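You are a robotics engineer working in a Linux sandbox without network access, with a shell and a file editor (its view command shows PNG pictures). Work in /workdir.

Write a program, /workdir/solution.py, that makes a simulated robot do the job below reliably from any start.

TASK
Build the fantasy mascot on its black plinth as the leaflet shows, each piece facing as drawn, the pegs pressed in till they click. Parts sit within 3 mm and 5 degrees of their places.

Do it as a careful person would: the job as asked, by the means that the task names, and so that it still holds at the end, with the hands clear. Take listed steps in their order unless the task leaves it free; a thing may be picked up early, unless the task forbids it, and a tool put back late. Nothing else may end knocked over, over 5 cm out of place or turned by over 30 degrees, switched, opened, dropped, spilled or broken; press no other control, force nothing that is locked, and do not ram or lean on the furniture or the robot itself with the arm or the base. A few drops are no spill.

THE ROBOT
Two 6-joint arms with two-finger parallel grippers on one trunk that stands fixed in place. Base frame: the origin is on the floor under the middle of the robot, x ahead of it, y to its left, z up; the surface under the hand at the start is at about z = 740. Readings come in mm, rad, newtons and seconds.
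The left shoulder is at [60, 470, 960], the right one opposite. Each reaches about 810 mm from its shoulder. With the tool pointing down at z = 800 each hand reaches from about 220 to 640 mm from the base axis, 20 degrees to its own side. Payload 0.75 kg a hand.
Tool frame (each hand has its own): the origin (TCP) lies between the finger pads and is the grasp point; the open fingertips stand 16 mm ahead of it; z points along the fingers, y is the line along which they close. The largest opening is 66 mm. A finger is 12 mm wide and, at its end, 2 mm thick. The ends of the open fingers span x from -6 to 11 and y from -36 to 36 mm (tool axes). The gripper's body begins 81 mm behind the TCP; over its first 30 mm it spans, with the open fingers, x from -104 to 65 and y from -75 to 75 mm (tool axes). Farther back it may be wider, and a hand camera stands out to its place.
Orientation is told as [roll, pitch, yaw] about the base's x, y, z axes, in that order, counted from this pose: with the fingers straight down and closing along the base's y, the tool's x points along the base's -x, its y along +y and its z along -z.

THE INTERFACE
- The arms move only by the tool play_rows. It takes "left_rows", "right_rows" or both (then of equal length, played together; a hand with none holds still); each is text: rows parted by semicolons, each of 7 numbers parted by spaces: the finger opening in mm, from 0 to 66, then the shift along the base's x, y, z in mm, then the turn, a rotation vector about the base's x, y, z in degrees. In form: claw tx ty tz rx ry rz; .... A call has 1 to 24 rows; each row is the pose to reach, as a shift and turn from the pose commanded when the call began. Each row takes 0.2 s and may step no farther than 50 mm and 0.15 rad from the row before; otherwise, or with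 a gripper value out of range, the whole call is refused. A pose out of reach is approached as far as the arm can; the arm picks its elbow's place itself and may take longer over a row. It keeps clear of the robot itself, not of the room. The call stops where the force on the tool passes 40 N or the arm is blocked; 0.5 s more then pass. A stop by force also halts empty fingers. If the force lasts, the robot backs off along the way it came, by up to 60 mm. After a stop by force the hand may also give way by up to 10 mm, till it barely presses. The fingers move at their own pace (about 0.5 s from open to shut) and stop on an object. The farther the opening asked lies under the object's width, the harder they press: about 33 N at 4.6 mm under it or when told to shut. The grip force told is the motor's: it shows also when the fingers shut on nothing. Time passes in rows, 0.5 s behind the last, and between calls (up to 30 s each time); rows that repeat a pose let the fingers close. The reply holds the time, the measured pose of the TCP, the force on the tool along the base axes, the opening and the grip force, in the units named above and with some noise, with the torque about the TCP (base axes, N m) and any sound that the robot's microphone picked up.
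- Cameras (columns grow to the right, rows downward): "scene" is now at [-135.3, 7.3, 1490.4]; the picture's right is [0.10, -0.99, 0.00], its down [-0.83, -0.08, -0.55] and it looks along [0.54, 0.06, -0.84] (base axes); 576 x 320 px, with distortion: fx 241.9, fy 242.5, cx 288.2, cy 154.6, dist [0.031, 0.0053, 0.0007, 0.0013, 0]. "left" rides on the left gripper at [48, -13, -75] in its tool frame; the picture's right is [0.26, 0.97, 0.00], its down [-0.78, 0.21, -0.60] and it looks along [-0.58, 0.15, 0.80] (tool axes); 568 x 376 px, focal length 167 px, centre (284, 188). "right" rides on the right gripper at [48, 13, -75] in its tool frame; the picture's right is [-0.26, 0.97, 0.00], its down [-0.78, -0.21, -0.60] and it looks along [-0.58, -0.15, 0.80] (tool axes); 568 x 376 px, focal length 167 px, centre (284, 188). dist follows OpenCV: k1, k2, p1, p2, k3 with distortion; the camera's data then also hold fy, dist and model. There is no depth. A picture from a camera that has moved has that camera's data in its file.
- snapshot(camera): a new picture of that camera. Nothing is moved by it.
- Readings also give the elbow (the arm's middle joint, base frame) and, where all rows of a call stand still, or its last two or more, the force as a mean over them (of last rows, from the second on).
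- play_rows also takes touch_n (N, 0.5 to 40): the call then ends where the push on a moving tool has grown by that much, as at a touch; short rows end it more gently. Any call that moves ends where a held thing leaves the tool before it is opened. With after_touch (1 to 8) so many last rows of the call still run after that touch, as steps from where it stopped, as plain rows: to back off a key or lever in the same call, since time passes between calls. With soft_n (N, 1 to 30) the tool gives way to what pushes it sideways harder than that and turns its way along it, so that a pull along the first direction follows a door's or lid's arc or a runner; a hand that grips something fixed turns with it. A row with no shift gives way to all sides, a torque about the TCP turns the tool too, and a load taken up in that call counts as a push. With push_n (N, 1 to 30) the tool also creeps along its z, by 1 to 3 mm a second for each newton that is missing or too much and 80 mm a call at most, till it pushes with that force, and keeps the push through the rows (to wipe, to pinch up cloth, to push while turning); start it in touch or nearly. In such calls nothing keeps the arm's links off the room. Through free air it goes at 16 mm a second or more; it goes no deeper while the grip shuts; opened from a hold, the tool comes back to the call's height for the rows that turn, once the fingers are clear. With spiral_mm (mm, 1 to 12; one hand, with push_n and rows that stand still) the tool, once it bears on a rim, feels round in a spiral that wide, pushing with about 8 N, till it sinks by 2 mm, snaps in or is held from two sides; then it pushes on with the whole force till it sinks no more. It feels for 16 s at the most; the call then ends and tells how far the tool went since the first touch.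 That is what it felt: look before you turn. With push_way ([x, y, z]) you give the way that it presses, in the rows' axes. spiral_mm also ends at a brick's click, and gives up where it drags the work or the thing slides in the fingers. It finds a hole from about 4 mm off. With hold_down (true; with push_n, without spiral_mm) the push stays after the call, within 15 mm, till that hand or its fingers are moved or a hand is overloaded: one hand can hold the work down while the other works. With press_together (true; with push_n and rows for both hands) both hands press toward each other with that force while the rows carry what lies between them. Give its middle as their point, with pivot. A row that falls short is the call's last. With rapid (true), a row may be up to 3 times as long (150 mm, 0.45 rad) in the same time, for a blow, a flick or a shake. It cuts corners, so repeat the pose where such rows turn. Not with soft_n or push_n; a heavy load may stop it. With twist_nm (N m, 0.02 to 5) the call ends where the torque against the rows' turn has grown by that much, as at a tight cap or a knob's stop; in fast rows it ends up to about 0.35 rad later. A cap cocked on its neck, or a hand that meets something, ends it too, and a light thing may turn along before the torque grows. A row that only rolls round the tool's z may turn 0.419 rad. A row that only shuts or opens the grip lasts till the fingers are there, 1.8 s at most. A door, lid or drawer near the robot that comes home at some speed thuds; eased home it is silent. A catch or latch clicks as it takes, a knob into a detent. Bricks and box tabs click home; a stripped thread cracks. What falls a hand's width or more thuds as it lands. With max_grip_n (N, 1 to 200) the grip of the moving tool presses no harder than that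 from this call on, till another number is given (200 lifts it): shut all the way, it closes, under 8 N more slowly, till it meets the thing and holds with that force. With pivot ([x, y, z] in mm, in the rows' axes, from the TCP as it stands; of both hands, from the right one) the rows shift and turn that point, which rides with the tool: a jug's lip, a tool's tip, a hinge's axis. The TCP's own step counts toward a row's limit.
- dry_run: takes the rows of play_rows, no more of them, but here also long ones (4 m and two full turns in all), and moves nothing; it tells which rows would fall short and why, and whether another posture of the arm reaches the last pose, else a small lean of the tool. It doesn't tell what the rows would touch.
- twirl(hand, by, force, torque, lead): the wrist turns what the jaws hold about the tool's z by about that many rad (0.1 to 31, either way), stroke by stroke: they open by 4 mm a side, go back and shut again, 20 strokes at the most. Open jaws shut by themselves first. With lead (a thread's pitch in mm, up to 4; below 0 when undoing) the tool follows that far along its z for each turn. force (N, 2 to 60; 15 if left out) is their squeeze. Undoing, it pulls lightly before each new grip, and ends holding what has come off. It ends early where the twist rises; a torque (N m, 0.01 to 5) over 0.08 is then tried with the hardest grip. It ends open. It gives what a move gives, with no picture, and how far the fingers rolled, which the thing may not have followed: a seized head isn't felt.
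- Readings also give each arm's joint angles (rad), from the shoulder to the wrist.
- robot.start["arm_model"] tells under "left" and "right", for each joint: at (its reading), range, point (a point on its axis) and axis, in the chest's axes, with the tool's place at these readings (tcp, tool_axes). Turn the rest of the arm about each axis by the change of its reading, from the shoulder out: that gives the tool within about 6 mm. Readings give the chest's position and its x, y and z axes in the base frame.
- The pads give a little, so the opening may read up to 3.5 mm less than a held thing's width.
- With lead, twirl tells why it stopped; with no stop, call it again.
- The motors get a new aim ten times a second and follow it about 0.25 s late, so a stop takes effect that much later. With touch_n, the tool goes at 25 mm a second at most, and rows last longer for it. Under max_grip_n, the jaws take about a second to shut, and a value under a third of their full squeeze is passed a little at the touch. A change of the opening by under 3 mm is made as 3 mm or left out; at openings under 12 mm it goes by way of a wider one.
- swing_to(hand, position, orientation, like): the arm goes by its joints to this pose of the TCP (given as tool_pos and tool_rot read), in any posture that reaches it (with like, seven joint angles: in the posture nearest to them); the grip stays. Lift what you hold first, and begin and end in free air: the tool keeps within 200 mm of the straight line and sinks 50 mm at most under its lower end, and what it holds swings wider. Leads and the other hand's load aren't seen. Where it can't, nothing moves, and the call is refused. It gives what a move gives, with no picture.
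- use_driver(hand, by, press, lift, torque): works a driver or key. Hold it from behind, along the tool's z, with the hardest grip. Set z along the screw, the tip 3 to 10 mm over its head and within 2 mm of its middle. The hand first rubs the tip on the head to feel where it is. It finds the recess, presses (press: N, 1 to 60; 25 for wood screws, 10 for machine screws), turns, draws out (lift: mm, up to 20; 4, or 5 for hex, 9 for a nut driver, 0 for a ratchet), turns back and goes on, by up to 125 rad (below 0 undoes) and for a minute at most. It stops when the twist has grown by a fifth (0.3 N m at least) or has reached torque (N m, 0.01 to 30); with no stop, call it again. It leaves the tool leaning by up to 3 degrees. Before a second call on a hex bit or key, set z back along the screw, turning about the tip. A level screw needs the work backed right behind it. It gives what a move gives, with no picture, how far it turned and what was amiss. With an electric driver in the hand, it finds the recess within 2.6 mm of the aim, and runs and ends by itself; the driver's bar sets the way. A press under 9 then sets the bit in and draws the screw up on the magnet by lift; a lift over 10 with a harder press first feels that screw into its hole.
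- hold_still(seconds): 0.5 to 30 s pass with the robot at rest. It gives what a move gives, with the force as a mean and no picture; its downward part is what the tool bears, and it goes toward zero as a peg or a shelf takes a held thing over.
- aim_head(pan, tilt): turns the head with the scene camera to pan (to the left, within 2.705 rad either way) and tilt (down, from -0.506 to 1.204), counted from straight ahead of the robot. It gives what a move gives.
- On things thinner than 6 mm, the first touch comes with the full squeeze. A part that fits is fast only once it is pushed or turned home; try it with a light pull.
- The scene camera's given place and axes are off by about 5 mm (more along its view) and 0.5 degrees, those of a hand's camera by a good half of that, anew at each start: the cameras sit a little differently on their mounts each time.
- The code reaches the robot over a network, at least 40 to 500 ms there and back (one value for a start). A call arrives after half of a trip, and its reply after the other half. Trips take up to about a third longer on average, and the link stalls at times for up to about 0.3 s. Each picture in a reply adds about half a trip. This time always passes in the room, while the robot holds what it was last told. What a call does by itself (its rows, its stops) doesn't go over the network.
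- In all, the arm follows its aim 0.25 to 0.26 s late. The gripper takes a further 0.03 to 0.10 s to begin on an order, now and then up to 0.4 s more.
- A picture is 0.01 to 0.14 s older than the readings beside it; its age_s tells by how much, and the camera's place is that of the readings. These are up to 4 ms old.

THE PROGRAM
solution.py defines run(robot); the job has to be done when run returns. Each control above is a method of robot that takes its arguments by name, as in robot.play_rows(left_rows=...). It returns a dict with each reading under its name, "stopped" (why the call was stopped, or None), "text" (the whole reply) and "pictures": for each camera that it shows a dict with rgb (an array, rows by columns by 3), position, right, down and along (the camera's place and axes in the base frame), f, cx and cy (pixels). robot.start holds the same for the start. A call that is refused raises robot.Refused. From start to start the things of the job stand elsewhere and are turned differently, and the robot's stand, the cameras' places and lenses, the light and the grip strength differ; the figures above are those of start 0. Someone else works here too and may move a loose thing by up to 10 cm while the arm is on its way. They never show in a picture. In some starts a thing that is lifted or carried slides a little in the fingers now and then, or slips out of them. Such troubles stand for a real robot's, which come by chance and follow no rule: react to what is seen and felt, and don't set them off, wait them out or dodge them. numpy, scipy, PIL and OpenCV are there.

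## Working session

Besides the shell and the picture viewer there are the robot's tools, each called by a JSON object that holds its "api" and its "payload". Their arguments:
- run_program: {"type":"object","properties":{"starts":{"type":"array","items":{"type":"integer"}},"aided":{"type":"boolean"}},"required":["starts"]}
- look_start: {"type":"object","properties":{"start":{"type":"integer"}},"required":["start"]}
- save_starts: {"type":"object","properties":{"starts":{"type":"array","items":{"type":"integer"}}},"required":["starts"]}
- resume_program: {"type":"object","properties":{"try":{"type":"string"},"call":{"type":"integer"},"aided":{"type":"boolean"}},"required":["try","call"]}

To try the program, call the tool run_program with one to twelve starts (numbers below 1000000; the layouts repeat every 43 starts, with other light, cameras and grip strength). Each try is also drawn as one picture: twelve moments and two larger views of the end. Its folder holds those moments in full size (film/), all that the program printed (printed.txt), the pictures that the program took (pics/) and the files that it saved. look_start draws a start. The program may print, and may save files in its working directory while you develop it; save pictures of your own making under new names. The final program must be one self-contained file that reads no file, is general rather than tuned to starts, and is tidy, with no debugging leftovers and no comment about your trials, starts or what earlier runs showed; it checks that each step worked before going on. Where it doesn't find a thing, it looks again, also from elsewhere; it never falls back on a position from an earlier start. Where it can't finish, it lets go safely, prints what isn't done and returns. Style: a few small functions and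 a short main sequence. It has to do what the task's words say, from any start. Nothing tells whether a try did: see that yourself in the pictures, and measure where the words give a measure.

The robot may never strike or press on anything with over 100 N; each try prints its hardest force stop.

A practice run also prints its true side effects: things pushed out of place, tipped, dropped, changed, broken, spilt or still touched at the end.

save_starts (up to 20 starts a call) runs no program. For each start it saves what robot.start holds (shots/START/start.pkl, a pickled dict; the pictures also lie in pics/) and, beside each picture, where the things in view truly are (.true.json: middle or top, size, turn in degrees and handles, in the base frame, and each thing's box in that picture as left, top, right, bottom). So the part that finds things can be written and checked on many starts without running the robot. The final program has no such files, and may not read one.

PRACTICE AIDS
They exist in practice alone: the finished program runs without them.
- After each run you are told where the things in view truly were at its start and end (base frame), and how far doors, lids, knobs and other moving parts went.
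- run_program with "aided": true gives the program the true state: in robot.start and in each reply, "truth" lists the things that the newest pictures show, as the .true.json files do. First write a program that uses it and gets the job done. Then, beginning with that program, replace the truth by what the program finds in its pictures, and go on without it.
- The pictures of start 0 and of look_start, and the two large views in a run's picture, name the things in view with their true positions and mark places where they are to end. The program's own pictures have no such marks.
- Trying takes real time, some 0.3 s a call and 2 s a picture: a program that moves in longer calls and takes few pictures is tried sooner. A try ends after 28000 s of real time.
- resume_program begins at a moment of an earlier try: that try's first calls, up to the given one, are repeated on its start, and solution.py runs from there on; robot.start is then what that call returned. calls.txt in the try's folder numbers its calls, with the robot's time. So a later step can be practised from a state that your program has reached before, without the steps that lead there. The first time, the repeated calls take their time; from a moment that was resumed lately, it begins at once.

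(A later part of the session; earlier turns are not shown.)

```bash
cd /workdir && cat src/q_seat.py
```

```text
# ---------------------------------------------------------------- seating a piece


def depth_of(kind):
    """How deep a piece's joint goes."""
    pegs = part_of(kind).get('pegs')
    return -pegs[0][3] if pegs else 12


def joint_of(kind):
    return np.array(JOINTS.get(kind, (0, 0, 0)), float)


def assembly(world):
    return [world.plinth] + [thing for thing in world.things if thing.seated]


def hosts_of(world, seat):
    """The things to go by in seating a piece."""
    legs = [thing for thing in assembly(world) if seat.kind == 'body' and thing.kind.endswith('leg')]
    return [host_of(world, seat)] + legs


def showing(obstacles, cameras, things, joint, reach):
    """How large the things' surfaces within about a reach of a joint show in cameras."""
    points = np.vstack([thing.points(2.) for thing in things])
    normals = np.vstack([cloud(thing.kind, 2.)[1] @ thing.T[:3, :3].T for thing in things])
    worth = norm(normals) / (reach ** 2 + norm(points - joint) ** 2) ** 2
    chosen = RANDOM.choice(len(points), 24, p=worth / worth.sum())
    points, normals = points[chosen], unit(normals[chosen])
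    x, y, z = np.moveaxis(apply(inv(cameras), points), -1, 0)
    rays, steps = unit(cameras[:, None, :3, 3] - points), np.cumsum(np.linspace(4, 9, 16))
    sizes = np.maximum((rays * normals).sum(-1), 0) * (np.abs(y + .58 * z) < .5 * z) * (np.abs(x) < 1.6 * z) * (130 / z) ** 2
    i, j = np.nonzero(sizes)
    lines = (points + 3 * normals)[j, None] + rays[i, j, None] * steps[:, None]
    sizes[i, j] *= obstacles.gaps(np.dstack([lines, np.tile(1.5 + steps / 25, (len(i), 1))]), 1) > 0
    return sizes.mean(1)


def watch(world, arm, groups, joint, views):
    """A picture that shows groups of things round a joint well, from another side than the given views; None if there is no way."""
    obstacles = Obstacles(world, [], [arm.other])
    for distances, count in (((115, 190), 4000), ((130, 300), 15000)):
        q, sight = (found[:250] for found in viewpoints(obstacles, arm, joint + 5 * UP, distances, .1, count))
        if len(q) < 15 and count < 5000 or not len(q):
            continue
        cameras = arm.pose_at(q) @ arm.lens
        costs = .02 * effort(q, arm.q) + sum(1.5 * (sight @ unit(joint - view.C[:3, 3])) ** 2 for view in views)
        for things, reach in product(groups, (15, 70)):
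            costs -= .5 * np.log(showing(obstacles, cameras, things, joint, reach) + .01)
        for i in np.argsort(costs)[:6]:
            way = route(obstacles, arm, q[i])
            if way is not None:
                say('  watch', len(q), costs[i].round(1), sight[i].round(2))  # DEV
                arm.trim = np.zeros(6)
                with suppress(Stopped):
                    follow({arm: way}, still=True)
                return snapshot(world, arm.name)


def is_level(thing):
    return thing.kind in ('plinth', 'body')


def spread_of(host):
    return 3, (.001, .001, .01) if is_level(host) else .015


def move_mascot(world, moved, before):
    """Lets the rest of the mascot follow parts that have moved; small ones tell nothing of its turn."""
    T = moved[0].T
    move = pose(spin(2, turn_of(T[:3, :3] @ before[:3, :3].T)[2] * is_level(moved[0])), T[:3, 3]) @ shift(*-before[:3, 3])
    for other in assembly(world):
        if other not in moved:
            other.T = move @ other.T


def match_host(world, host, views):
    before = host.T
    found = match(host, views, (1.5, .005), spread_of(host), shift(*host.middle), [12, 12, 1, 0, 0, .1])
    move_mascot(world, [host], before)
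    return found


def measure(world, thing, hosts, views):
    """Fits a piece and what it goes on to views. Tells whether both match; if not, their poses are kept."""
    holder, pair = holder_of(world), [thing] + hosts
    for again in (False, True):
        before = [each.T for each in pair]
        result = fit([[thing], hosts], views, [(2, .04), spread_of(hosts[0])], (2, 1.4, 1, 1, .7, .7, .7), sways(views, holder))
        say('  measure', result.misfit, result.pixels, 'piece', change(before[0], thing.T), 'host', change(before[1], hosts[0].T))  # DEV
        found = matched(result, .48 if again else .38)
        if found.all():
            move_mascot(world, hosts + [thing], before[1])
            break
        for each, T in zip(pair, before):
            each.T = T
        if again or result.pixels.min() < 60:
            break
        if not found[1]:
            match_host(world, hosts[0], views)
        if not found[0]:
            match(thing, views, sways(views, holder), (2.5, .1), *leeway(holder, thing))
    if holder:
        holder.grip = inv(holder.tool) @ thing.T
    return found.all()


def sight_joint(world, thing, seat, views, arms):
    """Measures a piece against its seat, with a new picture by each of the arms in turn till both match."""
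    hosts, joint = hosts_of(world, seat), apply(goal_of(world, seat), joint_of(seat.kind)) + 4 * UP
    for arm in arms:
        view = watch(world, arm, [[thing], hosts], joint, [view for view in views if view.arm is arm])
        views += [view] if view else []
        if len(views) > 2 and measure(world, thing, hosts, views):
            return True
    return False


def pushing(arm, point, force):
    """By how much the aims must lead the joints for the hand to push at a point with a force."""
    return jacobian(arm.side, arm.q, point)[:3].T @ force / 1000 / STIFFNESS


def offset_of(thing, goal):
    """Where the end of a piece's joint is, from where it belongs, and how the piece is turned."""
    T, tip = inv(goal) @ thing.T, joint_of(thing.kind) - depth_of(thing.kind) * UP
    return apply(T, tip) - tip, turn_of(T[:3, :3])


def line_up(arm, goal, height):
    """Steers the held piece to a height over a pose."""
    for count in range(7):
        off, turned = offset_of(arm.load, goal)
        say('    off', off.round(2), np.degrees(turned).round(1))  # DEV
        if norm(off[:2]) < .5 + .1 * count and abs(off[2] - height) < 2.2 and norm(turned) < .02:
            break
        steer(arm, goal @ shift(z=height) @ inv(arm.grip))


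def entered(thing, goal):
    off = offset_of(thing, goal)[0]
    return off[2] < depth_of(thing.kind) - 3 and norm(off[:2]) < 2.5


def lower_in(arm, goal):
    """Lowers the held piece toward a pose, and again if the arm strayed. Tells whether it went in."""
    depth = depth_of(arm.load.kind)
    for _ in range(2):
        line_up(arm, goal, depth + 4)
        glide(arm, goal @ shift(z=.45 * depth) @ inv(arm.grip), pace=.12)
        off = offset_of(arm.load, goal)[0]
        say('  in?', entered(arm.load, goal), off.round(1), arm.force)  # DEV
        if entered(arm.load, goal):
            return True
        glide(arm, shift(z=depth + 6 - off[2]) @ arm.tool, pace=.2, still=True)
        if norm(off[:2]) < .8:
            break
    return False


def insert(world, arm, seat):
    """Puts the held piece's joint into its seat."""
    thing, depth, goal, clicks = arm.load, depth_of(seat.kind), goal_of(world, seat), world.clicks
    q = arm.joints_for(goal @ pose(p=np.outer([depth + 12, 0], UP)) @ inv(arm.grip))
    make_room(world, arm, *q)
    travel(world, arm, q[0], still=True)
    for attempt in range(7):
        check_hold(arm)
        if not sight_joint(world, thing, seat, [snapshot(world, arm.name)], [arm.other] * 4):
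            raise Trouble('the %s or its seat is not to be seen' % seat.kind)
        goal = goal_of(world, seat)
        if lower_in(arm, goal @ pose(p=spin(2, 2.4 * attempt)[0] * .3 * attempt)):
            glide(arm, goal @ shift(z=1) @ inv(arm.grip), pace=.15, still=True)
            say('  down', *offset_of(thing, goal))  # DEV
            measure(world, thing, hosts_of(world, seat), both_views(world))
            say('  seen', *offset_of(thing, goal_of(world, seat)))  # DEV
            if world.clicks > clicks or entered(thing, goal_of(world, seat)):
                thing.seated = True
                return
            glide(arm, shift(z=depth + 8) @ arm.tool, pace=.2, still=True)
    raise Trouble('the %s did not find its hole' % seat.kind)


def push_way(world, seat, point):
    """The way to push from a point: toward the joint, but not so that the body rocks on its legs."""
    joint = apply(goal_of(world, seat), joint_of(seat.kind) - 7 * UP)
    point, joint = apply(inv(world.plinth.T), np.array([point, joint]))
    slopes = np.mgrid[-.4:.41:.02, -.4:.41:.02].reshape(2, -1).T
    at_joint, at_legs = (point[:2] + slopes * (point[2] - z) for z in (joint[2], 58))
    costs = (norm(slopes) / .25) ** 2 + (norm(at_joint - joint[:2]) / 6) ** 2 * (seat.kind != 'body')
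    costs += (norm(np.maximum(np.abs(at_legs) - [42, 17], 0)) / 12) ** 2 * (seat.host != 'plinth')
    return world.plinth.T[:3, :3] @ np.r_[slopes[costs.argmin()], -1]


def press(world, arm, seat, T, point, most):
    """Pushes from the tool's pose T, harder and harder, till it clicks or the fingers begin to slide."""
    rest, clicks, opening = resting_aim(arm, arm.joints_for(T)), world.clicks, arm.opening
    way, give = push_way(world, seat, point), 4.5 + .045 * max(point[2] - DECK - 58, 0)
    for force in np.r_[5, 9, 12:most + 1:2]:
        reply = play({arm: np.linspace(arm.aim, rest + pushing(arm, point, force * way), 3)[1:]}, rest=0)
        if force < 10:
            start = arm.tool
        moved = apply(arm.tool @ inv(start), point) - point
        say('    press', force, moved.round(1), np.degrees(turn_of(arm.tool[:3, :3] @ T[:3, :3].T)).round(1), arm.force, arm.opening)  # DEV
        if cut_short(reply) or world.clicks > clicks or norm(moved * [1, 1, 1.7]) > give or arm.opening < opening - .6:
            break
    say('  PRESSED', force, 'of', round(most), way.round(2), moved.round(1), arm.force, round(arm.opening - opening, 1), world.clicks - clicks)  # DEV
    play({arm: np.linspace(arm.aim, resting_aim(arm, arm.q), 4)[1:]})


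def release(world, arm):
    let_go(arm, crowding(Obstacles(world, [arm.load]), arm, held(arm), arm.load.T)[1][0])


def press_held(world, arm, seat):
    """Presses the held piece in, as hard as its grasp will bear."""
    goal = goal_of(world, seat)
    T = goal @ shift(z=offset_of(arm.load, goal)[0][2]) @ inv(arm.grip)
    press(world, arm, seat, T, apply(arm.tool, np.array([PAD_MIDDLE, 0, 8])), np.clip(20 + 45 * arm.grasp.wedge[0], 12, 34))


def best_of(options):
    """The arm with the best of its grasps, and that grasp."""
    arm = min(options, key=lambda arm: options[arm].cost.min(initial=np.inf))
    if not len(options[arm].cost):
        raise Trouble('no hand can get at the piece')
    return arm, options[arm].take([options[arm].cost.argmin()])


def sight_seated(world, arm, thing, seat):
    """Measures by one hand's camera where a seated piece and the rest of the mascot are."""
    group, view = [thing] + hosts_of(world, seat), snapshot(world, arm.name)
    before = [each.T for each in group]
    result = fit([group], [view], [(3, (.002, .002, .01))], (3, 2, 1.4, 1, 1, .7), (.3, .002))
    say('  seated', result.misfit, result.pixels, change(before[0], thing.T))  # DEV
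    if not matched(result, .5):
        for each, T in zip(group, before):
            each.T = T
        raise Trouble('the %s is not where it was' % thing.kind)
    move_mascot(world, group, before[0])


def press_anew(world, thing, seat, tried):
    """Takes a piece that stands loose in its seat where it widens under the fingers, and presses again."""
    grasps, obstacles = unlike(grasps_of(thing.kind), tried), Obstacles(world, [thing])
    grasps = grasps.plus((np.clip(.3 - grasps.wedge, 0, .6) / .15) ** 2)
    arm, grasp = best_of({arm: seatable(obstacles, arm, thing.kind, grasps, thing.T, 200) for arm in world.arms})
    say('  ANEW', arm.name, tell(grasp))  # DEV
    tried.append(grasp.G[0])
    come_to(world, arm, thing, grasp)
    sight_seated(world, arm, thing, seat)
    take_hold(arm, thing, grasp)
    fit_load(arm, [snapshot(world, arm.name)])
    press_held(world, arm, seat)
    release(world, arm)


def poke(world, thing, seat, spot):
    """Presses on top of a piece with the shut fingertips."""
    points, obstacles = cloud(thing.kind, 1.)[0], Obstacles(world, [thing])
    pokes = fingertips(np.tile([*spot, points[norm(points[:, :2] - spot) < 6, 2].max()], (800, 1)))
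    options = {arm: pokes.plus(strain(arm, pokes, thing.T)).varied(60) for arm in world.arms}
    arm, way = best_of({arm: found.plus(crowding(obstacles, arm, found, thing.T)[0]) for arm, found in options.items()})
    say('  POKE', arm.name, spot, tell(way))  # DEV
    come_to(world, arm, thing, way)
    sight_seated(world, arm, thing, seat)
    T = thing.T @ way.G[0]
    for _ in range(2):
        steer(arm, T @ shift(z=-8))
    glide(arm, T, pace=.1)
    press(world, arm, seat, T, apply(T, np.array([PAD_MIDDLE, 0, 16])), 30)
    glide(arm, T @ shift(z=-BACK))
```

```bash
cd /workdir && cat src/r_free.py src/s_main.py
```

```text
# ---------------------------------------------------------------- freeing a piece that is hard to get at


def pushes(thing, count):
    """Strokes of a fingertip along the table that move a piece: their starts, their shifts and the piece's moves."""
    points = thing.points() * [1, 1, 0]
    middle, tree = points.mean(0), cKDTree(points)
    ways = spin(2, RANDOM.uniform(-np.pi, np.pi, count))[:, 0]
    starts = RANDOM.choice(points, count) - ways * RANDOM.uniform(6, 50, (count, 1))
    strokes, moves = ways * RANDOM.uniform(20, 85, (count, 1)), pose(p=0 * ways)
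    for share in np.linspace(0, 1, 40):
        tips = np.einsum('nij,ni->nj', moves[:, :3, :3], starts + share * strokes - moves[:, :3, 3])
        gaps, nearest = tree.query(tips)
        normals, levers = unit(points[nearest] - tips), points[nearest] - middle
        forces = unit(normals + .4 * np.einsum('nij,ni->nj', moves[:, :3, :3], ways))
        turns = np.cross(levers, forces) / (.7 * points.var(0).sum())
        amounts = np.maximum(5 - gaps, 0) / np.maximum(((forces + np.cross(turns, levers)) * normals).sum(1), .5)
        moves = moves @ shift(*middle) @ step_pose(np.c_[forces, turns] * amounts[:, None]) @ shift(*-middle)
    keep = (np.abs(tree.query(starts)[0] - 15) < 10) & (norm(apply(moves, middle) - middle) > 8)
    return starts[keep], strokes[keep], moves[keep]


def hardship(world, obstacles, thing, source=pinches_of):
    """The drawback of the better ways to lift a piece."""
    costs = [liftable(obstacles, arm, thing, source(thing.kind), 60).cost for arm in world.arms]
    return np.sort(np.r_[np.concatenate(costs), 30, 30, 30])[:3] @ [.7, .2, .1]


def outlook(world, obstacles, thing, poses):
    """For poses of a piece, the drawback of the way that is left to a pose from which it is easy to lift."""
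    moves = upright(RANDOM.normal(size=(800, 3)) * [45, 45, 1], 0)
    goals = shift(*thing.middle) @ moves @ shift(*-thing.middle) @ thing.T
    goals = goals[room_at(obstacles, thing.kind, goals, 3) > 2][:200]
    drawbacks = [hardship(world, obstacles, Thing(thing.kind, T), grasps_of) for T in goals]
    marks = RANDOM.choice(cloud(thing.kind, 4.)[0], 25)
    ways = cdist(*(apply(T, marks).reshape(-1, 75) / 5 for T in (poses, goals)))
    return (ways / 5 + drawbacks).min(1, initial=40)


def plan_pushes(world, thing):
    """Ways to push a piece along the table, each as its drawback, the piece and the deed."""
    floor, obstacles = floor_of(thing), Obstacles(world, [thing])
    starts, strokes, moves = pushes(thing, 4000)
    starts[:, 2], ends = floor + 2.5, moves @ thing.T
    free = np.flatnonzero((room_at(obstacles, thing.kind, ends, 2) > 1.5)
                          & (obstacles.gaps(np.c_[starts + 8 * UP, np.zeros(len(ends))][:, None], 5, 0) > 3))
    rough, which, plans = outlook(world, obstacles, thing, ends), np.resize(free, 40000), {}
    begin = fingertips(starts[which])
    end = begin._replace(G=pose(p=strokes[which]) @ begin.G)
    for arm in world.arms:
        costs = begin.cost + strain(arm, begin, pose(), floor) + strain(arm, end, pose(), floor)
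        best = cheapest(costs / 3 + rough[which] + RANDOM.uniform(0, 6, len(costs)), 1500)
        if not len(best):
            continue
        costs = (costs[best] + crowding(Obstacles(world), arm, begin.take(best), pose(), floor)[0]
                 + crowding(obstacles, arm, end.take(best), pose(), floor)[0]) / 3
        say('  pushes', arm.name, len(starts), len(free), len(best), np.isfinite(costs).sum())  # DEV
        for k in cheapest(costs + rough[which[best]], 25):
            i, stroke = best[k], which[best[k]]
            if (arm, stroke) not in plans:
                cost = costs[k] + 2 + min(hardship(world, obstacles, Thing(thing.kind, ends[stroke])), rough[stroke] + 10)
                start = begin.take([i])._replace(G=inv(thing.T) @ begin.G[[i]])
                plans[arm, stroke] = cost, thing, partial(push, world, arm, thing, start, strokes[stroke], ends[stroke])
    return list(plans.values())


def clear_hands(world, keep=False):
    """Lets go of what stands in the mascot, lays down or keeps what is carried, and takes the hands out of the way."""
    for arm in sorted(world.arms, key=lambda arm: arm.load is not None):
        with suppress(Trouble):
            if arm.load and (arm.load.seated or arm.load is arm.other.load):
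                release(world, arm)
            elif arm.load:
                glide(arm, shift(z=RISE) @ arm.tool, pace=.3)
        with suppress(Trouble):
            if arm.load and not keep:
                lay_down(world, arm)
        with suppress(Trouble):
            travel(world, arm, home(arm))


def views_of(world, place, distances):
    views, arms = [], [arm for arm in world.arms if not arm.load]
    for _ in range(3):
        view = look_at(world, arms, place, distances, [unit(place - view.C[:3, 3]) for view in views])
        views += [view] if view else []
    return views


def find_again(world, thing):
    """Looks for a loose piece where it was last, and round that place."""
    views = views_of(world, np.r_[thing.middle[:2], min(thing.middle[2], DECK)], (170, 230))
    if lowest_of(thing)[2] > DECK + 5 or not match(thing, views, (1.2, .004), (4, .1), *leeway(None, thing)):
        world.things.remove(thing)
        take_stock(world, views)


def push(world, arm, thing, start, stroke, outcome):
    come_to_loose(world, arm, thing, start)
    T = thing.T @ start.G[0]
    for _ in range(2):
        steer(arm, T @ shift(z=-14), .4)
    glide(arm, T, shift(*stroke) @ T, pace=.15)
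    steer(arm, shift(*stroke) @ T)
    thing.T = outcome
    glide(arm, shift(*-3 * unit(stroke)) @ arm.tool @ shift(z=-BACK), pace=.3)
    find_again(world, thing)
    say('  PUSHED', stroke.round(), 'off', change(outcome, thing.T), describe(thing), thing in world.things)  # DEV


def set_aside(world, arm, thing, grasp):
    pick(world, thing, arm, grasp)
    lay_down(world, arm)


def plan_asides(world, thing, drawback):
    """Ways to set a piece down elsewhere, each as its drawback, the piece and the deed."""
    options = {arm: liftable(Obstacles(world, [thing]), arm, thing, pinches_of(thing.kind), 200) for arm in world.arms}
    return [(grasps.cost[i] + drawback, thing, partial(set_aside, world, arm, thing, grasps.take([i])))
            for arm, grasps in options.items() for i in cheapest(grasps.cost, 1)]


def best_move(world, thing):
    """The best way to make a piece easier to get at: pushing it, or setting it or a neighbour aside."""
    plans = [(np.inf, thing, None)] + plan_asides(world, thing, 7)
    if min(plan[0] for plan in plans) > 10:
        if lowest_of(thing)[2] < TABLE + 8 and not in_rack(world, lowest_of(thing)):
            plans += plan_pushes(world, thing)
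        for other in world.things[1:]:
            if other is not thing and not other.seated and norm(other.middle - thing.middle) < 130:
                plans += plan_asides(world, other, 3 + hardship(world, Obstacles(world, [thing, other]), thing))
    return min(plans, key=lambda plan: plan[0])


def clear_site(world):
    """Sets aside the pieces that the growing mascot would shut in."""
    mascot, loose = blueprint(world), world.things[1:]
    for count, seat in enumerate(SEATS):
        thing = next((thing for thing in loose if thing.kind == seat.kind), None)
        if thing:
            loose.remove(thing)
            later = hardship(world, Obstacles(world, [thing], coming=mascot[:count]), thing, grasps_of)
            if later > 7 and later > hardship(world, Obstacles(world, [thing]), thing) + 3:
                say('SITE', describe(thing), later)  # DEV
                try:
                    min(plan_asides(world, thing, 0), key=lambda plan: plan[0])[2]()
                except (Trouble, ValueError):
                    trouble_dump(world, sys.exc_info()[1])  # DEV
                    clear_hands(world)
# ---------------------------------------------------------------- the job


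class Job:
    """A seat that is being filled: the piece for it, the grasps tried so far and the clicks heard before."""

    def __init__(self, world, seat):
        self.seat, self.thing, self.tried, self.clicks = seat, None, [], world.clicks
        self.picks = self.presses = self.mishaps = 0


def survey(world):
    overview(world)
    sightings = calibrate_arms(world)
    views = sweep(world)
    world.leaflet, world.racks = find_leaflet(views, world.leaflet)[0], find_racks(views)
    world.widen(np.vstack(world.decks()))
    take_stock(world, views + [sighting.view for sighting in sightings])
    for _ in range(2):
        if any(lacking(world, seat.kind) for seat in SEATS):
            take_stock(world, sweep(world))


def hardest(world, seats):
    """The seat that suffers most if the others are filled before it."""
    def drawback(seat, others):
        obstacles = Obstacles(world, coming=[Thing(other.kind, goal_of(world, other)) for other in others if other is not seat])
        return min(seatable(obstacles, arm, seat.kind, grasps_of(seat.kind), goal_of(world, seat), 100).cost.min(initial=50)
                   for arm in world.arms)
    return seats[0] if len(seats) == 1 else max(seats, key=lambda seat: drawback(seat, seats) - drawback(seat, []))


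def fetch(world, job):
    """Picks up a piece for a seat, after making it easier to get at if need be. Returns the arm that holds it."""
    kind, goal = job.seat.kind, goal_of(world, job.seat)
    for count in range(5):
        job.thing, loose = None, [thing for thing in world.things if thing.kind == kind and not thing.seated]
        if not loose:
            raise Trouble('no %s is to be found' % kind)
        plans = [(*plan, thing) for thing in loose for plan in plan_picks(world, thing, goal, job.tried)]
        _, arm, grasp, hand_overs, thing = min(plans, key=lambda plan: plan[0], default=(0, None, None, 0, loose[0]))
        burden = np.inf if not plans else 2 * job.picks + liftable(
            Obstacles(world, [thing]), arm, thing, grasp._replace(cost=np.zeros(1)), 1).cost.sum()
        cost, job.thing, deed = best_move(world, thing) if burden > 6 and count < 4 else (np.inf, thing, None)
        say('BURDEN', burden, cost, describe(thing), deed and (deed.func.__name__, deed.args[1].name, job.thing.kind)) if burden > 6 else 0  # DEV
        if cost + 2 >= burden:
            break
        deed()
        job.picks = 0
    if not plans:
        raise Trouble('no hand can get at the %s' % kind)
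    say('PLAN', kind, job.seat.place, arm.name, hand_overs, 'burden %.1f' % burden, tell(grasp), describe(thing))  # DEV
    job.thing, job.picks, job.mishaps = thing, job.picks + 1, 0
    job.tried.append(grasp.G[0])
    pick(world, thing, arm, grasp)
    return arm


def place(world, job):
    """Brings a piece to its seat, puts it in and presses."""
    arm = bring(world, holder_of(world) or fetch(world, job), goal_of(world, job.seat), job.tried)
    insert(world, arm, job.seat)
    if world.clicks == job.clicks:
        job.tried.append(inv(arm.grip))
        press_held(world, arm, job.seat)
    release(world, arm)


def press_again(world, job):
    spots, job.presses = SPOTS.get(job.seat.kind), job.presses + 1
    if spots:
        poke(world, job.thing, job.seat, spots[(job.presses - 1) % len(spots)])
    else:
        press_anew(world, job.thing, job.seat, job.tried)


def stands_in_seat(world, job):
    """Whether pictures show the piece in its seat."""
    thing, seat, last, views = job.thing, job.seat, job.thing.T, both_views(world)
    thing.T = goal_of(world, seat)
    seen = measure(world, thing, hosts_of(world, seat), views) or sight_joint(world, thing, seat, views, world.arms)
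    say('SEAT', seat.kind, 'clicks', world.clicks - job.clicks, seen, change(goal_of(world, seat), thing.T), (inv(host_of(world, seat).T) @ thing.T)[:3, 3].round(1), 'to plinth', change(world.plinth.T, thing.T))  # DEV
    thing.seated = seen and entered(thing, goal_of(world, seat))
    if not seen:
        thing.T = last
    return thing.seated


def find_mascot(world):
    """Measures anew where the mascot stands."""
    anchor = [thing for thing in assembly(world) if is_level(thing)][-1]
    views = views_of(world, anchor.middle, (190, 260))
    if not match_host(world, anchor, views):
        before, world.plinth.T = world.plinth.T, find_plinth(views, world.plinth.T)[0]
        move_mascot(world, [world.plinth], before)
        if not match_host(world, anchor, views):
            moved, world.plinth.T = world.plinth.T, before
            move_mascot(world, [world.plinth], moved)


def recover(world, job):
    """Takes the hands out of the way and finds out how things stand."""
    thing, job.mishaps = job.thing, job.mishaps + 1
    near = thing and norm(thing.middle - apply(goal_of(world, job.seat), middle_of(thing.kind))) < 60
    clear_hands(world, job.mishaps < 2 and thing and thing.kind == job.seat.kind)
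    if near:
        thing.seated = False
        find_mascot(world)
    if thing in world.things and not holder_of(world) and not (near and stands_in_seat(world, job)):
        job.thing = None
        find_again(world, thing)
    if lacking(world, job.seat.kind):
        take_stock(world, sweep(world))


def pressed_home(world, job):
    """Whether a piece that stands in its seat needs no more pressing."""
    return world.clicks > job.clicks or job.seat.kind == 'body'


def fill(world, seat):
    """Fills a seat; after a mishap it goes on from how things stand. Tells whether the piece is pressed home."""
    job = Job(world, seat)
    for _ in range(12):
        try:
            if not (job.thing and job.thing.seated):
                place(world, job)
            elif pressed_home(world, job) or job.presses > 3:
                return pressed_home(world, job)
            else:
                press_again(world, job)
            if not stands_in_seat(world, job):
                raise Trouble('the %s is not in its seat' % seat.kind)
        except (Trouble, ValueError):
            trouble_dump(world, sys.exc_info()[1])  # DEV
            with suppress(Trouble, ValueError):
                recover(world, job)
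    raise Trouble('the %s could not be fitted' % seat.kind)


def build(world):
    """Follows the leaflet step by step."""
    for _, step in groupby(SEATS, lambda seat: seat.kind.split()[-1]):
        seats = list(step)
        while seats:
            seat = hardest(world, seats)
            seats.remove(seat)
            if not fill(world, seat):
                print('Not done: the %s stands in its seat, but no click was heard.' % seat.kind)


def run(robot):
    world = World(robot)
    try:
        survey(world)
        clear_site(world)
        build(world)
    except Trouble as trouble:
        fitted = sum(thing.seated for thing in world.things)
        print('Not done: %s, so only %d of the %d pieces are fitted.' % (trouble, fitted, len(SEATS)))
    if world.things:
        clear_hands(world)
```

```bash
cd /workdir && cat src/n_grasp.py src/o_plan.py
```

```text
# ---------------------------------------------------------------- ways to hold a piece

PAD_MIDDLE = 4.
# How far from its middle a heavy piece can be held without swinging.
BALANCE = {'body': 14, 'head': 30}


class Grasps(namedtuple('Grasps', 'G width passage wedge cost skew')):
    """Poses of the tool in a piece's frame, the widths held, the widths that the fingers pass, how much
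    the width grows if the fingers slide down, their drawbacks, and how they are turned off square."""

    def take(self, chosen):
        return Grasps(*(field[chosen] for field in self))

    def plus(self, cost):
        return self._replace(cost=self.cost + cost).take(np.isfinite(cost))

    def varied(self, count):
        """The best grasps, no two of them alike."""
        marks = np.c_[self.G[:, :3, 3] / 7, self.G[:, :3, :3].reshape(-1, 9) / .45]
        order, chosen = np.argsort(self.cost), []
        while len(order) and len(chosen) < count:
            chosen.append(order[0])
            order = order[norm(marks[order] - marks[order[0]]) > 1]
        return self.take(np.array(chosen, int))


def fingertips(places):
    """Random poses of the shut hand in which its tips end on places."""
    bearings, rolls, heights = RANDOM.uniform([-np.pi, -np.pi, .52], [np.pi, np.pi, 1], (len(places), 3)).T
    R = spin(2, bearings) @ spin(1, np.arccos(heights)) @ DOWN @ spin(2, rolls)
    G = pose(R, places + np.outer(np.abs(R[:, 2, :2]) @ [6, 2], UP)) @ shift(-PAD_MIDDLE, 0, -16)
    return Grasps(G, *np.zeros((3, len(G))), 3 - 3 * heights, 0 * places)


def stations(kind):
    """Frames along a piece and its pegs: z runs along it, y is a line for the fingers to close on."""
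    part = part_of(kind)
    rings = skin(part, np.linspace(0, 1, 200)[:, None], np.arange(4) * part['repeats'] / 4)
    line, wide = rings[:, ::2].mean(1), max(rings[100, :2] - rings[100, 2:], key=norm)
    length = np.r_[0, np.cumsum(norm(np.diff(line, axis=0)))]
    frames = []
    for i in np.searchsorted(length, np.arange(4, length[-1] - 4, 3 + length[-1] / 25)):
        along = unit(line[i + 1] - line[i - 1])
        for z in [along] + [UP] * int(.5 < along[2] < .97):
            y = unit(np.cross(z, wide))
            frames += list(pose(np.c_[np.cross(y, z), y, z] @ spin(2, np.arange(12) * np.pi / 12), line[i]))
    for x, y, root, tip, _ in part.get('pegs', ()):
        frames += [pose(spin(2, k * np.pi / 2), [x, y, z]) for k in range(2) for z in np.linspace(root, tip, 9)[4:7]]
    return frames


def pad_spots(margin):
    """Points (x, how far it lies back, z) of a finger's inner face, with a margin round it."""
    z = np.minimum(np.r_[20, 14, 12, 10, 8, 6, 4, 1, -2, -6:-60:-5], 16 + margin)
    x0, x1, back, _ = finger_section(z)
    return np.vstack([np.c_[x0 - margin + (x1 - x0 + 2 * margin) * k, back, z] for k in np.linspace(0, 1, 7)])


def relief(points, cell, places):
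    """How far points stand out along +y and along -y at places (x, z)."""
    size = int(240 / cell)
    u, v = np.clip(points[:, ::2] / cell + size / 2 + .5, 0, size - 1).astype(int).T
    maps = np.full((2, size * size), -9, np.float32)
    for side, image in zip((1, -1), maps):
        np.maximum.at(image, v * size + u, side * points[:, 1].astype(np.float32))
    places = (places / cell + size / 2).astype(np.float32)
    return np.array([cv2.remap(image.reshape(size, size), places, None, cv2.INTER_LINEAR) for image in maps])


@lru_cache
def grasps_of(kind):
    """All grasps in which the pads meet a piece squarely."""
    step = 2. if length_of(kind) > 150 else 1.
    angles, depths = np.array(list(product(np.arange(24) * np.pi / 12, (13, 10.5, 7, 2)))).T
    tools = pose(spin(1, angles)) @ pose(p=np.c_[-PAD_MIDDLE + 0 * depths, 0 * depths, -depths])
    spots = np.array([pad_spots(margin) for margin in (0, 2.5, -2.5, 0)])
    places, found = apply(tools, spots.reshape(-1, 3))[..., ::2], []
    for frame in stations(kind):
        slid = places - np.outer(np.repeat([0, 0, 0, 5], spots.shape[1]), frame[2, :3:2])
        heights = relief(apply(inv(frame), cloud(kind, step)[0]), 1.3 * step, slid).reshape(2, len(tools), 4, -1)
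        pad = heights[:, :, 0] - spots[0, :, 1]
        reach, outer, inner, below = np.moveaxis((heights - spots[..., 1]).max(3), 2, 0)
        shares = np.maximum(pad - reach[..., None] + .4, 0)
        touch = shares @ spots[0] / shares.sum(2, keepdims=True)
        width, middle = reach.sum(0), (reach[0] - reach[1]) / 2
        passage = 2 * np.maximum(heights[0, :, :2].max((1, 2)) - middle, heights[1, :, :2].max((1, 2)) + middle)
        cost = (np.maximum(outer - reach, 0) ** 2).sum(0) + (np.maximum(width - inner.sum(0), 0) / .7) ** 2
        cost += (norm(touch[0] - touch[1]) / (2 + width / 8)) ** 2 + (np.maximum(8 - width, 0) / 3) ** 2
        cost += (np.maximum(np.abs(touch[..., 2].mean(0) - 3) - 4, 0) / 7) ** 2
        wedge = (below.sum(0) - width) / 5
        G = frame @ tools @ pose(p=np.outer(middle, [0, 1, 0]))
        found.append([a[(cost < 3) & (passage < 62)] for a in (G, width, passage, wedge, cost, 0 * G[:, 0, :3])])
    grasps = join(*found)
    tips = apply(inv(grasps.G), hull_of(kind)[::3] + middle_of(kind))
    grasps = grasps.take(~((tips[..., 2] < -60) & (np.abs(tips[..., 0]) < 70)).any(1))
    lever = norm(apply(inv(grasps.G), middle_of(kind))[:, ::2] - [PAD_MIDDLE, 3]) / BALANCE.get(kind, np.inf)
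    grasps = grasps.plus(np.where(lever < 2.5, lever ** 2, np.inf))
    grasps = join(grasps, grasps._replace(G=grasps.G @ pose(spin(2, np.pi), [2 * PAD_MIDDLE, 0, 0])))
    from_camera = cKDTree(cloud(kind, 3.)[0]).query(apply(grasps.G, np.array([48, 0, -75])))[0]
    return grasps.plus(short_of(from_camera, 55, 28, 20))


def about_pads(turns):
    return pose(turn(turns), [PAD_MIDDLE, 0, 10]) @ shift(-PAD_MIDDLE, 0, -10)


@lru_cache
def pinches_of(kind):
    """The square grasps, and skewed ones that are good enough to carry a piece a little way."""
    square, count = grasps_of(kind), 20000
    odds = np.exp(-square.cost) / square.width
    grasps = square.take(RANDOM.choice(len(odds), count, p=odds / odds.sum()))
    skew = RANDOM.uniform(-.6, .6, (count, 3)) * [1, 0, 1] * np.minimum(18 / grasps.width, 1)[:, None]
    G = grasps.G @ pose(p=RANDOM.uniform([-4, 0, -1.5], [4, 0, 0], (count, 3))) @ about_pads(skew)
    points, passages, misses = cloud(kind, 1.2 + length_of(kind) / 120)[0].astype(np.float32), [], []
    for some in np.split(inv(G).astype(np.float32), 200):
        x, y, z = np.moveaxis(some[:, :3, :3] @ points.T + some[:, :3, 3:], 1, 0)
        within = np.minimum(6 + .24 * (16 - z) - np.abs(x - PAD_MIDDLE), 16 - z)
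        outer, inner = (np.array([((side * y + np.minimum(z, 0) / 7) * (within > margin)).max(1) for side in (1, -1)])
                        for margin in (-2, 1))
        passages += list(2 * (np.abs(y) * (within > -2)).max(1))
        misses += list(((outer - inner) ** 2).sum(0))
    passage = np.maximum(passages, grasps.passage)
    costs = 1.5 + (norm(skew) / .22) ** 2 + np.array(misses) / 3
    return join(square, grasps._replace(G=G, passage=passage, skew=skew).plus(np.where((costs < 14) & (passage < 62), costs, np.inf)))
# ---------------------------------------------------------------- planning the way of a piece

BACK, RISE, HAND_OVER = 42., 30., 2.5
PLAYS = np.array([8., 5.5, 3.])
Seat = namedtuple('Seat', 'kind host place')
# The leaflet's steps: each piece with the one that it sits on, and its place on that.
SEATS = [Seat(*row) for row in (
    *[(kind, 'plinth', (x, y, 0)) for kind, x in (('front leg', -44), ('hind leg', 42)) for y in (-17, 17)],
    ('body', 'plinth', (.5, 0, 86.8)),
    *[('spine', 'body', (-29.5 + 19 * k, 0, z)) for k, z in enumerate((34.6, 37.4, 39, 39.6, 36.3))],
    ('tail', 'body', (65.8, 0, 29.7)), ('flame', 'tail', (23.9, 0, 64.9)),
    ('neck', 'body', (-58.1, 0, 30.8)), ('head', 'neck', (-28.1, 0, 58.8)),
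    ('left horn', 'head', (5.6, -10, 22.7)), ('right horn', 'head', (5.6, 10, 22.7)),
    ('left ear', 'head', (31.2, -12, 23.8)), ('right ear', 'head', (31.2, 12, 23.8)),
    ('left wing', 'body', (-20.3, -17, 33)), ('right wing', 'body', (-20.3, 17, 33)))]
# Where a piece's joint lies in its own frame, if not at the origin.
JOINTS = {'body': (0, 0, -28.6), 'head': (16.4, 0, -18.8)}
# Where the fingertips may press on top of a piece.
SPOTS = {'body': [(-44, 0), (42, 0), (0, 0)], 'head': [(16.4, 0)]}


def host_of(world, seat):
    return next(thing for thing in world.things if thing.kind == seat.host)


def goal_of(world, seat):
    return host_of(world, seat).T @ shift(*seat.place)


def blueprint(world):
    """The pieces as they will stand in the finished mascot, in the leaflet's order."""
    things = [world.plinth]
    for seat in SEATS:
        host = next(thing for thing in things if thing.kind == seat.host)
        things.append(Thing(seat.kind, host.T @ shift(*seat.place)))
    return things[1:]


def short_of(value, plenty, least, scale):
    """The drawback of a value that is less than plenty; infinite under the least."""
    return np.where(value >= least, (np.maximum(plenty - value, 0) / scale) ** 2, np.inf)


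def cheapest(costs, count):
    """The indices of the least of the finite costs."""
    return np.argsort(costs)[:min(np.isfinite(costs).sum(), count)]


def strain(arm, grasps, T, floor=TABLE):
    """The drawback of the postures in which an arm comes to a piece at T, holds it and raises it."""
    tools = T @ grasps.G
    q = arm.joints_for(np.array([tools, tools @ shift(z=-BACK), shift(z=RISE) @ tools]))
    tips = tools[:, 2] @ [PAD_MIDDLE, 0, 16, 1] - np.abs(tools[:, 2, :2] * np.c_[6 + 0 * grasps.width, grasps.passage / 2 + 6]).sum(1)
    return short_of(slack(q).min(0), .25, 0, .15) + short_of(tips - floor, 1.5, -3, 1.5)


def crowding(obstacles, arm, grasps, T, floor=None):
    """The drawback of the lack of room round a hand at a piece, and the best opening to come or go with.

    At a piece that lies on a floor, the fingers want more play and may brush the neighbours.
    """
    care, least, floor = (1, -3.5, floor) if floor else (.3, 0, TABLE)
    tools = T @ grasps.G
    lane = tools @ pose(p=np.outer([0, -12, -BACK], UP))[:, None]
    openings = np.clip(grasps.passage + 2 * PLAYS[:, None], 12, 66) * (grasps.passage > 0)
    shut = obstacles.gaps(placed(pose(p=np.outer([0, RISE / 2], UP))[:, None] @ tools, padded_hand(grasps.width)), 5, floor - 7)
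    gaps = np.array([obstacles.gaps(placed(lane, padded_hand(opening)), 5, floor - 7).min(0) for opening in openings])
    costs = short_of(np.minimum(gaps, shut.min(0)), 5, least, 2.8) + care * short_of(openings - grasps.passage, 16 * (openings > 0), 0, 9)
    q = arm.joints_for(lane[::2])
    rest = np.minimum(obstacles.gaps(forearm_balls(arm.side, q), 25), 4 * trunk_gap(arm, q)).min(0)
    return costs.min(0) + short_of(rest, 25, 5, 20), openings[costs.argmin(0), np.arange(len(tools))]


def leverage(kind, grasps):
    """The drawback of pressing a piece in from beside its joint, from far above it, or where the fingers slide."""
    lever = apply(grasps.G, np.array([PAD_MIDDLE, 0, 8])) - JOINTS.get(kind, 0)
    aside, above = norm(lever[:, :2]), lever[:, 2] + 8
    return (aside / 22) ** 2 + (np.maximum(aside - .3 * above, 0) / 10) ** 2 + (above / 80) ** 2 + (
        np.clip(.15 - grasps.wedge, 0, .4) / .2) ** 2


def seatable(obstacles, arm, kind, grasps, goal, count):
    """Those grasps in which an arm can seat a piece, with the drawbacks of that added."""
    grasps = grasps.plus(strain(arm, grasps, goal) + leverage(kind, grasps)).varied(count)
    return grasps.plus(crowding(obstacles, arm, grasps, goal)[0]) if len(grasps.cost) else grasps


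def liftable(obstacles, arm, thing, grasps, count):
    """Those grasps in which an arm can lift a piece, with the drawbacks of that added."""
    floor = floor_of(thing)
    grasps = grasps.plus(strain(arm, grasps, thing.T, floor)).varied(count)
    return grasps.plus(crowding(obstacles, arm, grasps, thing.T, floor)[0]) if len(grasps.cost) else grasps


def clash(givers, takers):
    """For each pair of grasps, the drawback of both hands holding the piece at once."""
    def fingers(grasps):
        spans = [placed(grasps.G, hand_balls(opening)) for opening in (grasps.width, grasps.passage + 10)]
        balls = np.concatenate([spans[0], spans[1][:, :-len(PALM)]], 1).astype(np.float32)
        balls[..., 3] += np.minimum(.35 * balls[..., 3], 5)
        return balls
    facing = givers.G[:, :3, 2] @ takers.G[:, :3, 2].T
    gaps, others = np.full(facing.shape, -1.), fingers(takers)
    for i, balls in enumerate(fingers(givers)):
        chosen = others[facing[i] < .5]
        between = cdist(chosen.reshape(-1, 4)[:, :3], balls[:, :3]) - balls[:, 3]
        gaps[i, facing[i] < .5] = (between.min(1).reshape(chosen.shape[:2]) - chosen[..., 3]).min(1)
    return short_of(gaps, 6, 1, 3.5) + short_of(-facing, 0, -.5, .5)


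def takers(obstacles, arm, kind, goal, hand_overs):
    """The grasps with which an arm may take over a piece, with the drawbacks of all that follows."""
    grasps = grasps_of(kind)
    found = seatable(obstacles, arm, kind, grasps, goal, 250).varied(40)
    if hand_overs > 1:
        found = join(found, passed_on(grasps.varied(150), takers(obstacles, arm.other, kind, goal, 1)).varied(40))
    return found.plus(np.full(len(found.cost), HAND_OVER))


def passed_on(grasps, following):
    return grasps.plus((clash(grasps, following) + following.cost).min(1, initial=np.inf))


def join(*lists):
    return Grasps(*(np.concatenate(fields) for fields in zip(*lists)))


def lowest_of(thing):
    points = thing.points()
    return points[points[:, 2].argmin()]


def in_rack(world, points):
    """Which points lie within a rack."""
    return np.any([(points @ planes[:, :3].T + planes[:, 3]).max(-1) < -3
                   for planes in world.blocks()[:len(world.racks)]], 0)


def floor_of(thing):
    """The table's height at a piece."""
    low = lowest_of(thing)[2]
    return low if low < TABLE + 4 else TABLE


def unlike(grasps, tried):
    """The grasps with a drawback for being like ones that were tried."""
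    return grasps.plus(sum(np.exp(-norm(grasps.G[:, :3, 3] - G[:3, 3]) ** 2 / 200 - norm(grasps.G[:, :3, 2] - G[:3, 2]) ** 2)
                           * 3 * (grasps.G[:, :3, 1] @ G[:3, 1]) ** 2 for G in tried) + 0 * grasps.cost)


def plan_picks(world, thing, goal, tried=()):
    """Ways to pick a piece up, each as its drawback, the arm and the grasp."""
    obstacles, floor, plans = Obstacles(world, [thing]), floor_of(thing), []
    for hand_overs, arm in product((0, 1, 2), world.arms):
        if min([plan[0] for plan in plans], default=np.inf) < hand_overs * HAND_OVER + 1.5:
            break
        grasps = grasps_of(thing.kind)
        grasps = unlike(grasps.plus(2 * grasps.cost * in_rack(world, lowest_of(thing))), tried)
        grasps = grasps.plus(strain(arm, grasps, thing.T, floor))
        if hand_overs == 0:
            grasps = seatable(obstacles, arm, thing.kind, grasps, goal, 200)
        grasps = grasps.varied(200)
        if len(grasps.cost):
            grasps = grasps.plus(crowding(obstacles, arm, grasps, thing.T, floor)[0]).varied(30)
        if hand_overs and len(grasps.cost):
            grasps = passed_on(grasps, takers(obstacles, arm.other, thing.kind, goal, hand_overs))
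        plans += [(grasps.cost[i], arm, grasps.take([i]), hand_overs) for i in np.argsort(grasps.cost)[:4]]
    return sorted(plans, key=lambda plan: plan[0])
```

```bash
cd /workdir && ./lg 043_start48 995 1360 "" 140 200
```

```text
[995 136] SEAT body clicks 0 True [0.6 0.1 -1.5] mm [-0.3 0.4 1. ] deg [1.1 0.1 85.3]
[995 142] PLAN spine (27.5, 0, 39.6) right 0 burden 0.0 cost 1.2 at [9. -0. 15.] z [0.71 -0. -0.71] y [0. 1. 0.] w 8 p 9 wedge 0.05 spine [446.5 -368.3 772.1] yaw 89 tilt 1 low 750.1
[1032 143] DRAW 0.4371179 0.17886414 -1.2 502 [-15.8 -1.6 -14.8] mm [0.3 0.1 0.3] deg [5.9 -0.3 -6. ]
[1120 158] PRESSED 18.0 of 22 [-0.13 -0.12 -1. ] [0.6 0.5 -4.1] [7.2 7.3 14.1] -0.3 1
[1126 159] SEAT spine clicks 1 True [-0. -0.1 0.2] mm [-0.4 -0.5 -0.3] deg [27.5 -0.1 39.8]
[1126 166] PLAN spine (-10.5, 0, 37.4) right 0 burden 0.0 cost 1.7 at [8. -0. 14.] z [0.63 -0. -0.78] y [0. 1. -0.] w 8 p 9 wedge 0.03 spine [446.3 -327.7 770.9] yaw -90 tilt 1 low 749.0
[1165 166] DRAW 0.041859362 0.14687864 1.0 556 [-12.7 0.5 -16. ] mm [0.3 0. -0.1] deg [-0.1 -0.2 -5.3]
[1182 167] CUT ['stopped in row 19 (right hand): the held thing left the tool; the commanded pose is now the measured one']
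[1184 167] TROUBLE 563 the spine slipped out of the fingers ['fill', 'place', 'insert', 'travel', 'follow', 'check_hold']
[1252 176] PLAN spine (-10.5, 0, 37.4) right 0 burden 2.0 cost 4.7 at [8. -0. 14.] z [0.63 -0. -0.78] y [0. 1. -0.] w 8 p 9 wedge 0.03 spine [446.1 -236.9 771. ] yaw 90 tilt 1 low 749.1
[1287 177] DRAW 0.40560117 0.18676588 0.8 623 [-13.1 -2.6 -15.2] mm [0. -0.1 0.1] deg [9.6 1.7 -6.9]
[1356 203] TROUBLE 640 the spine or its seat is not to be seen ['fill', 'place', 'insert']
```

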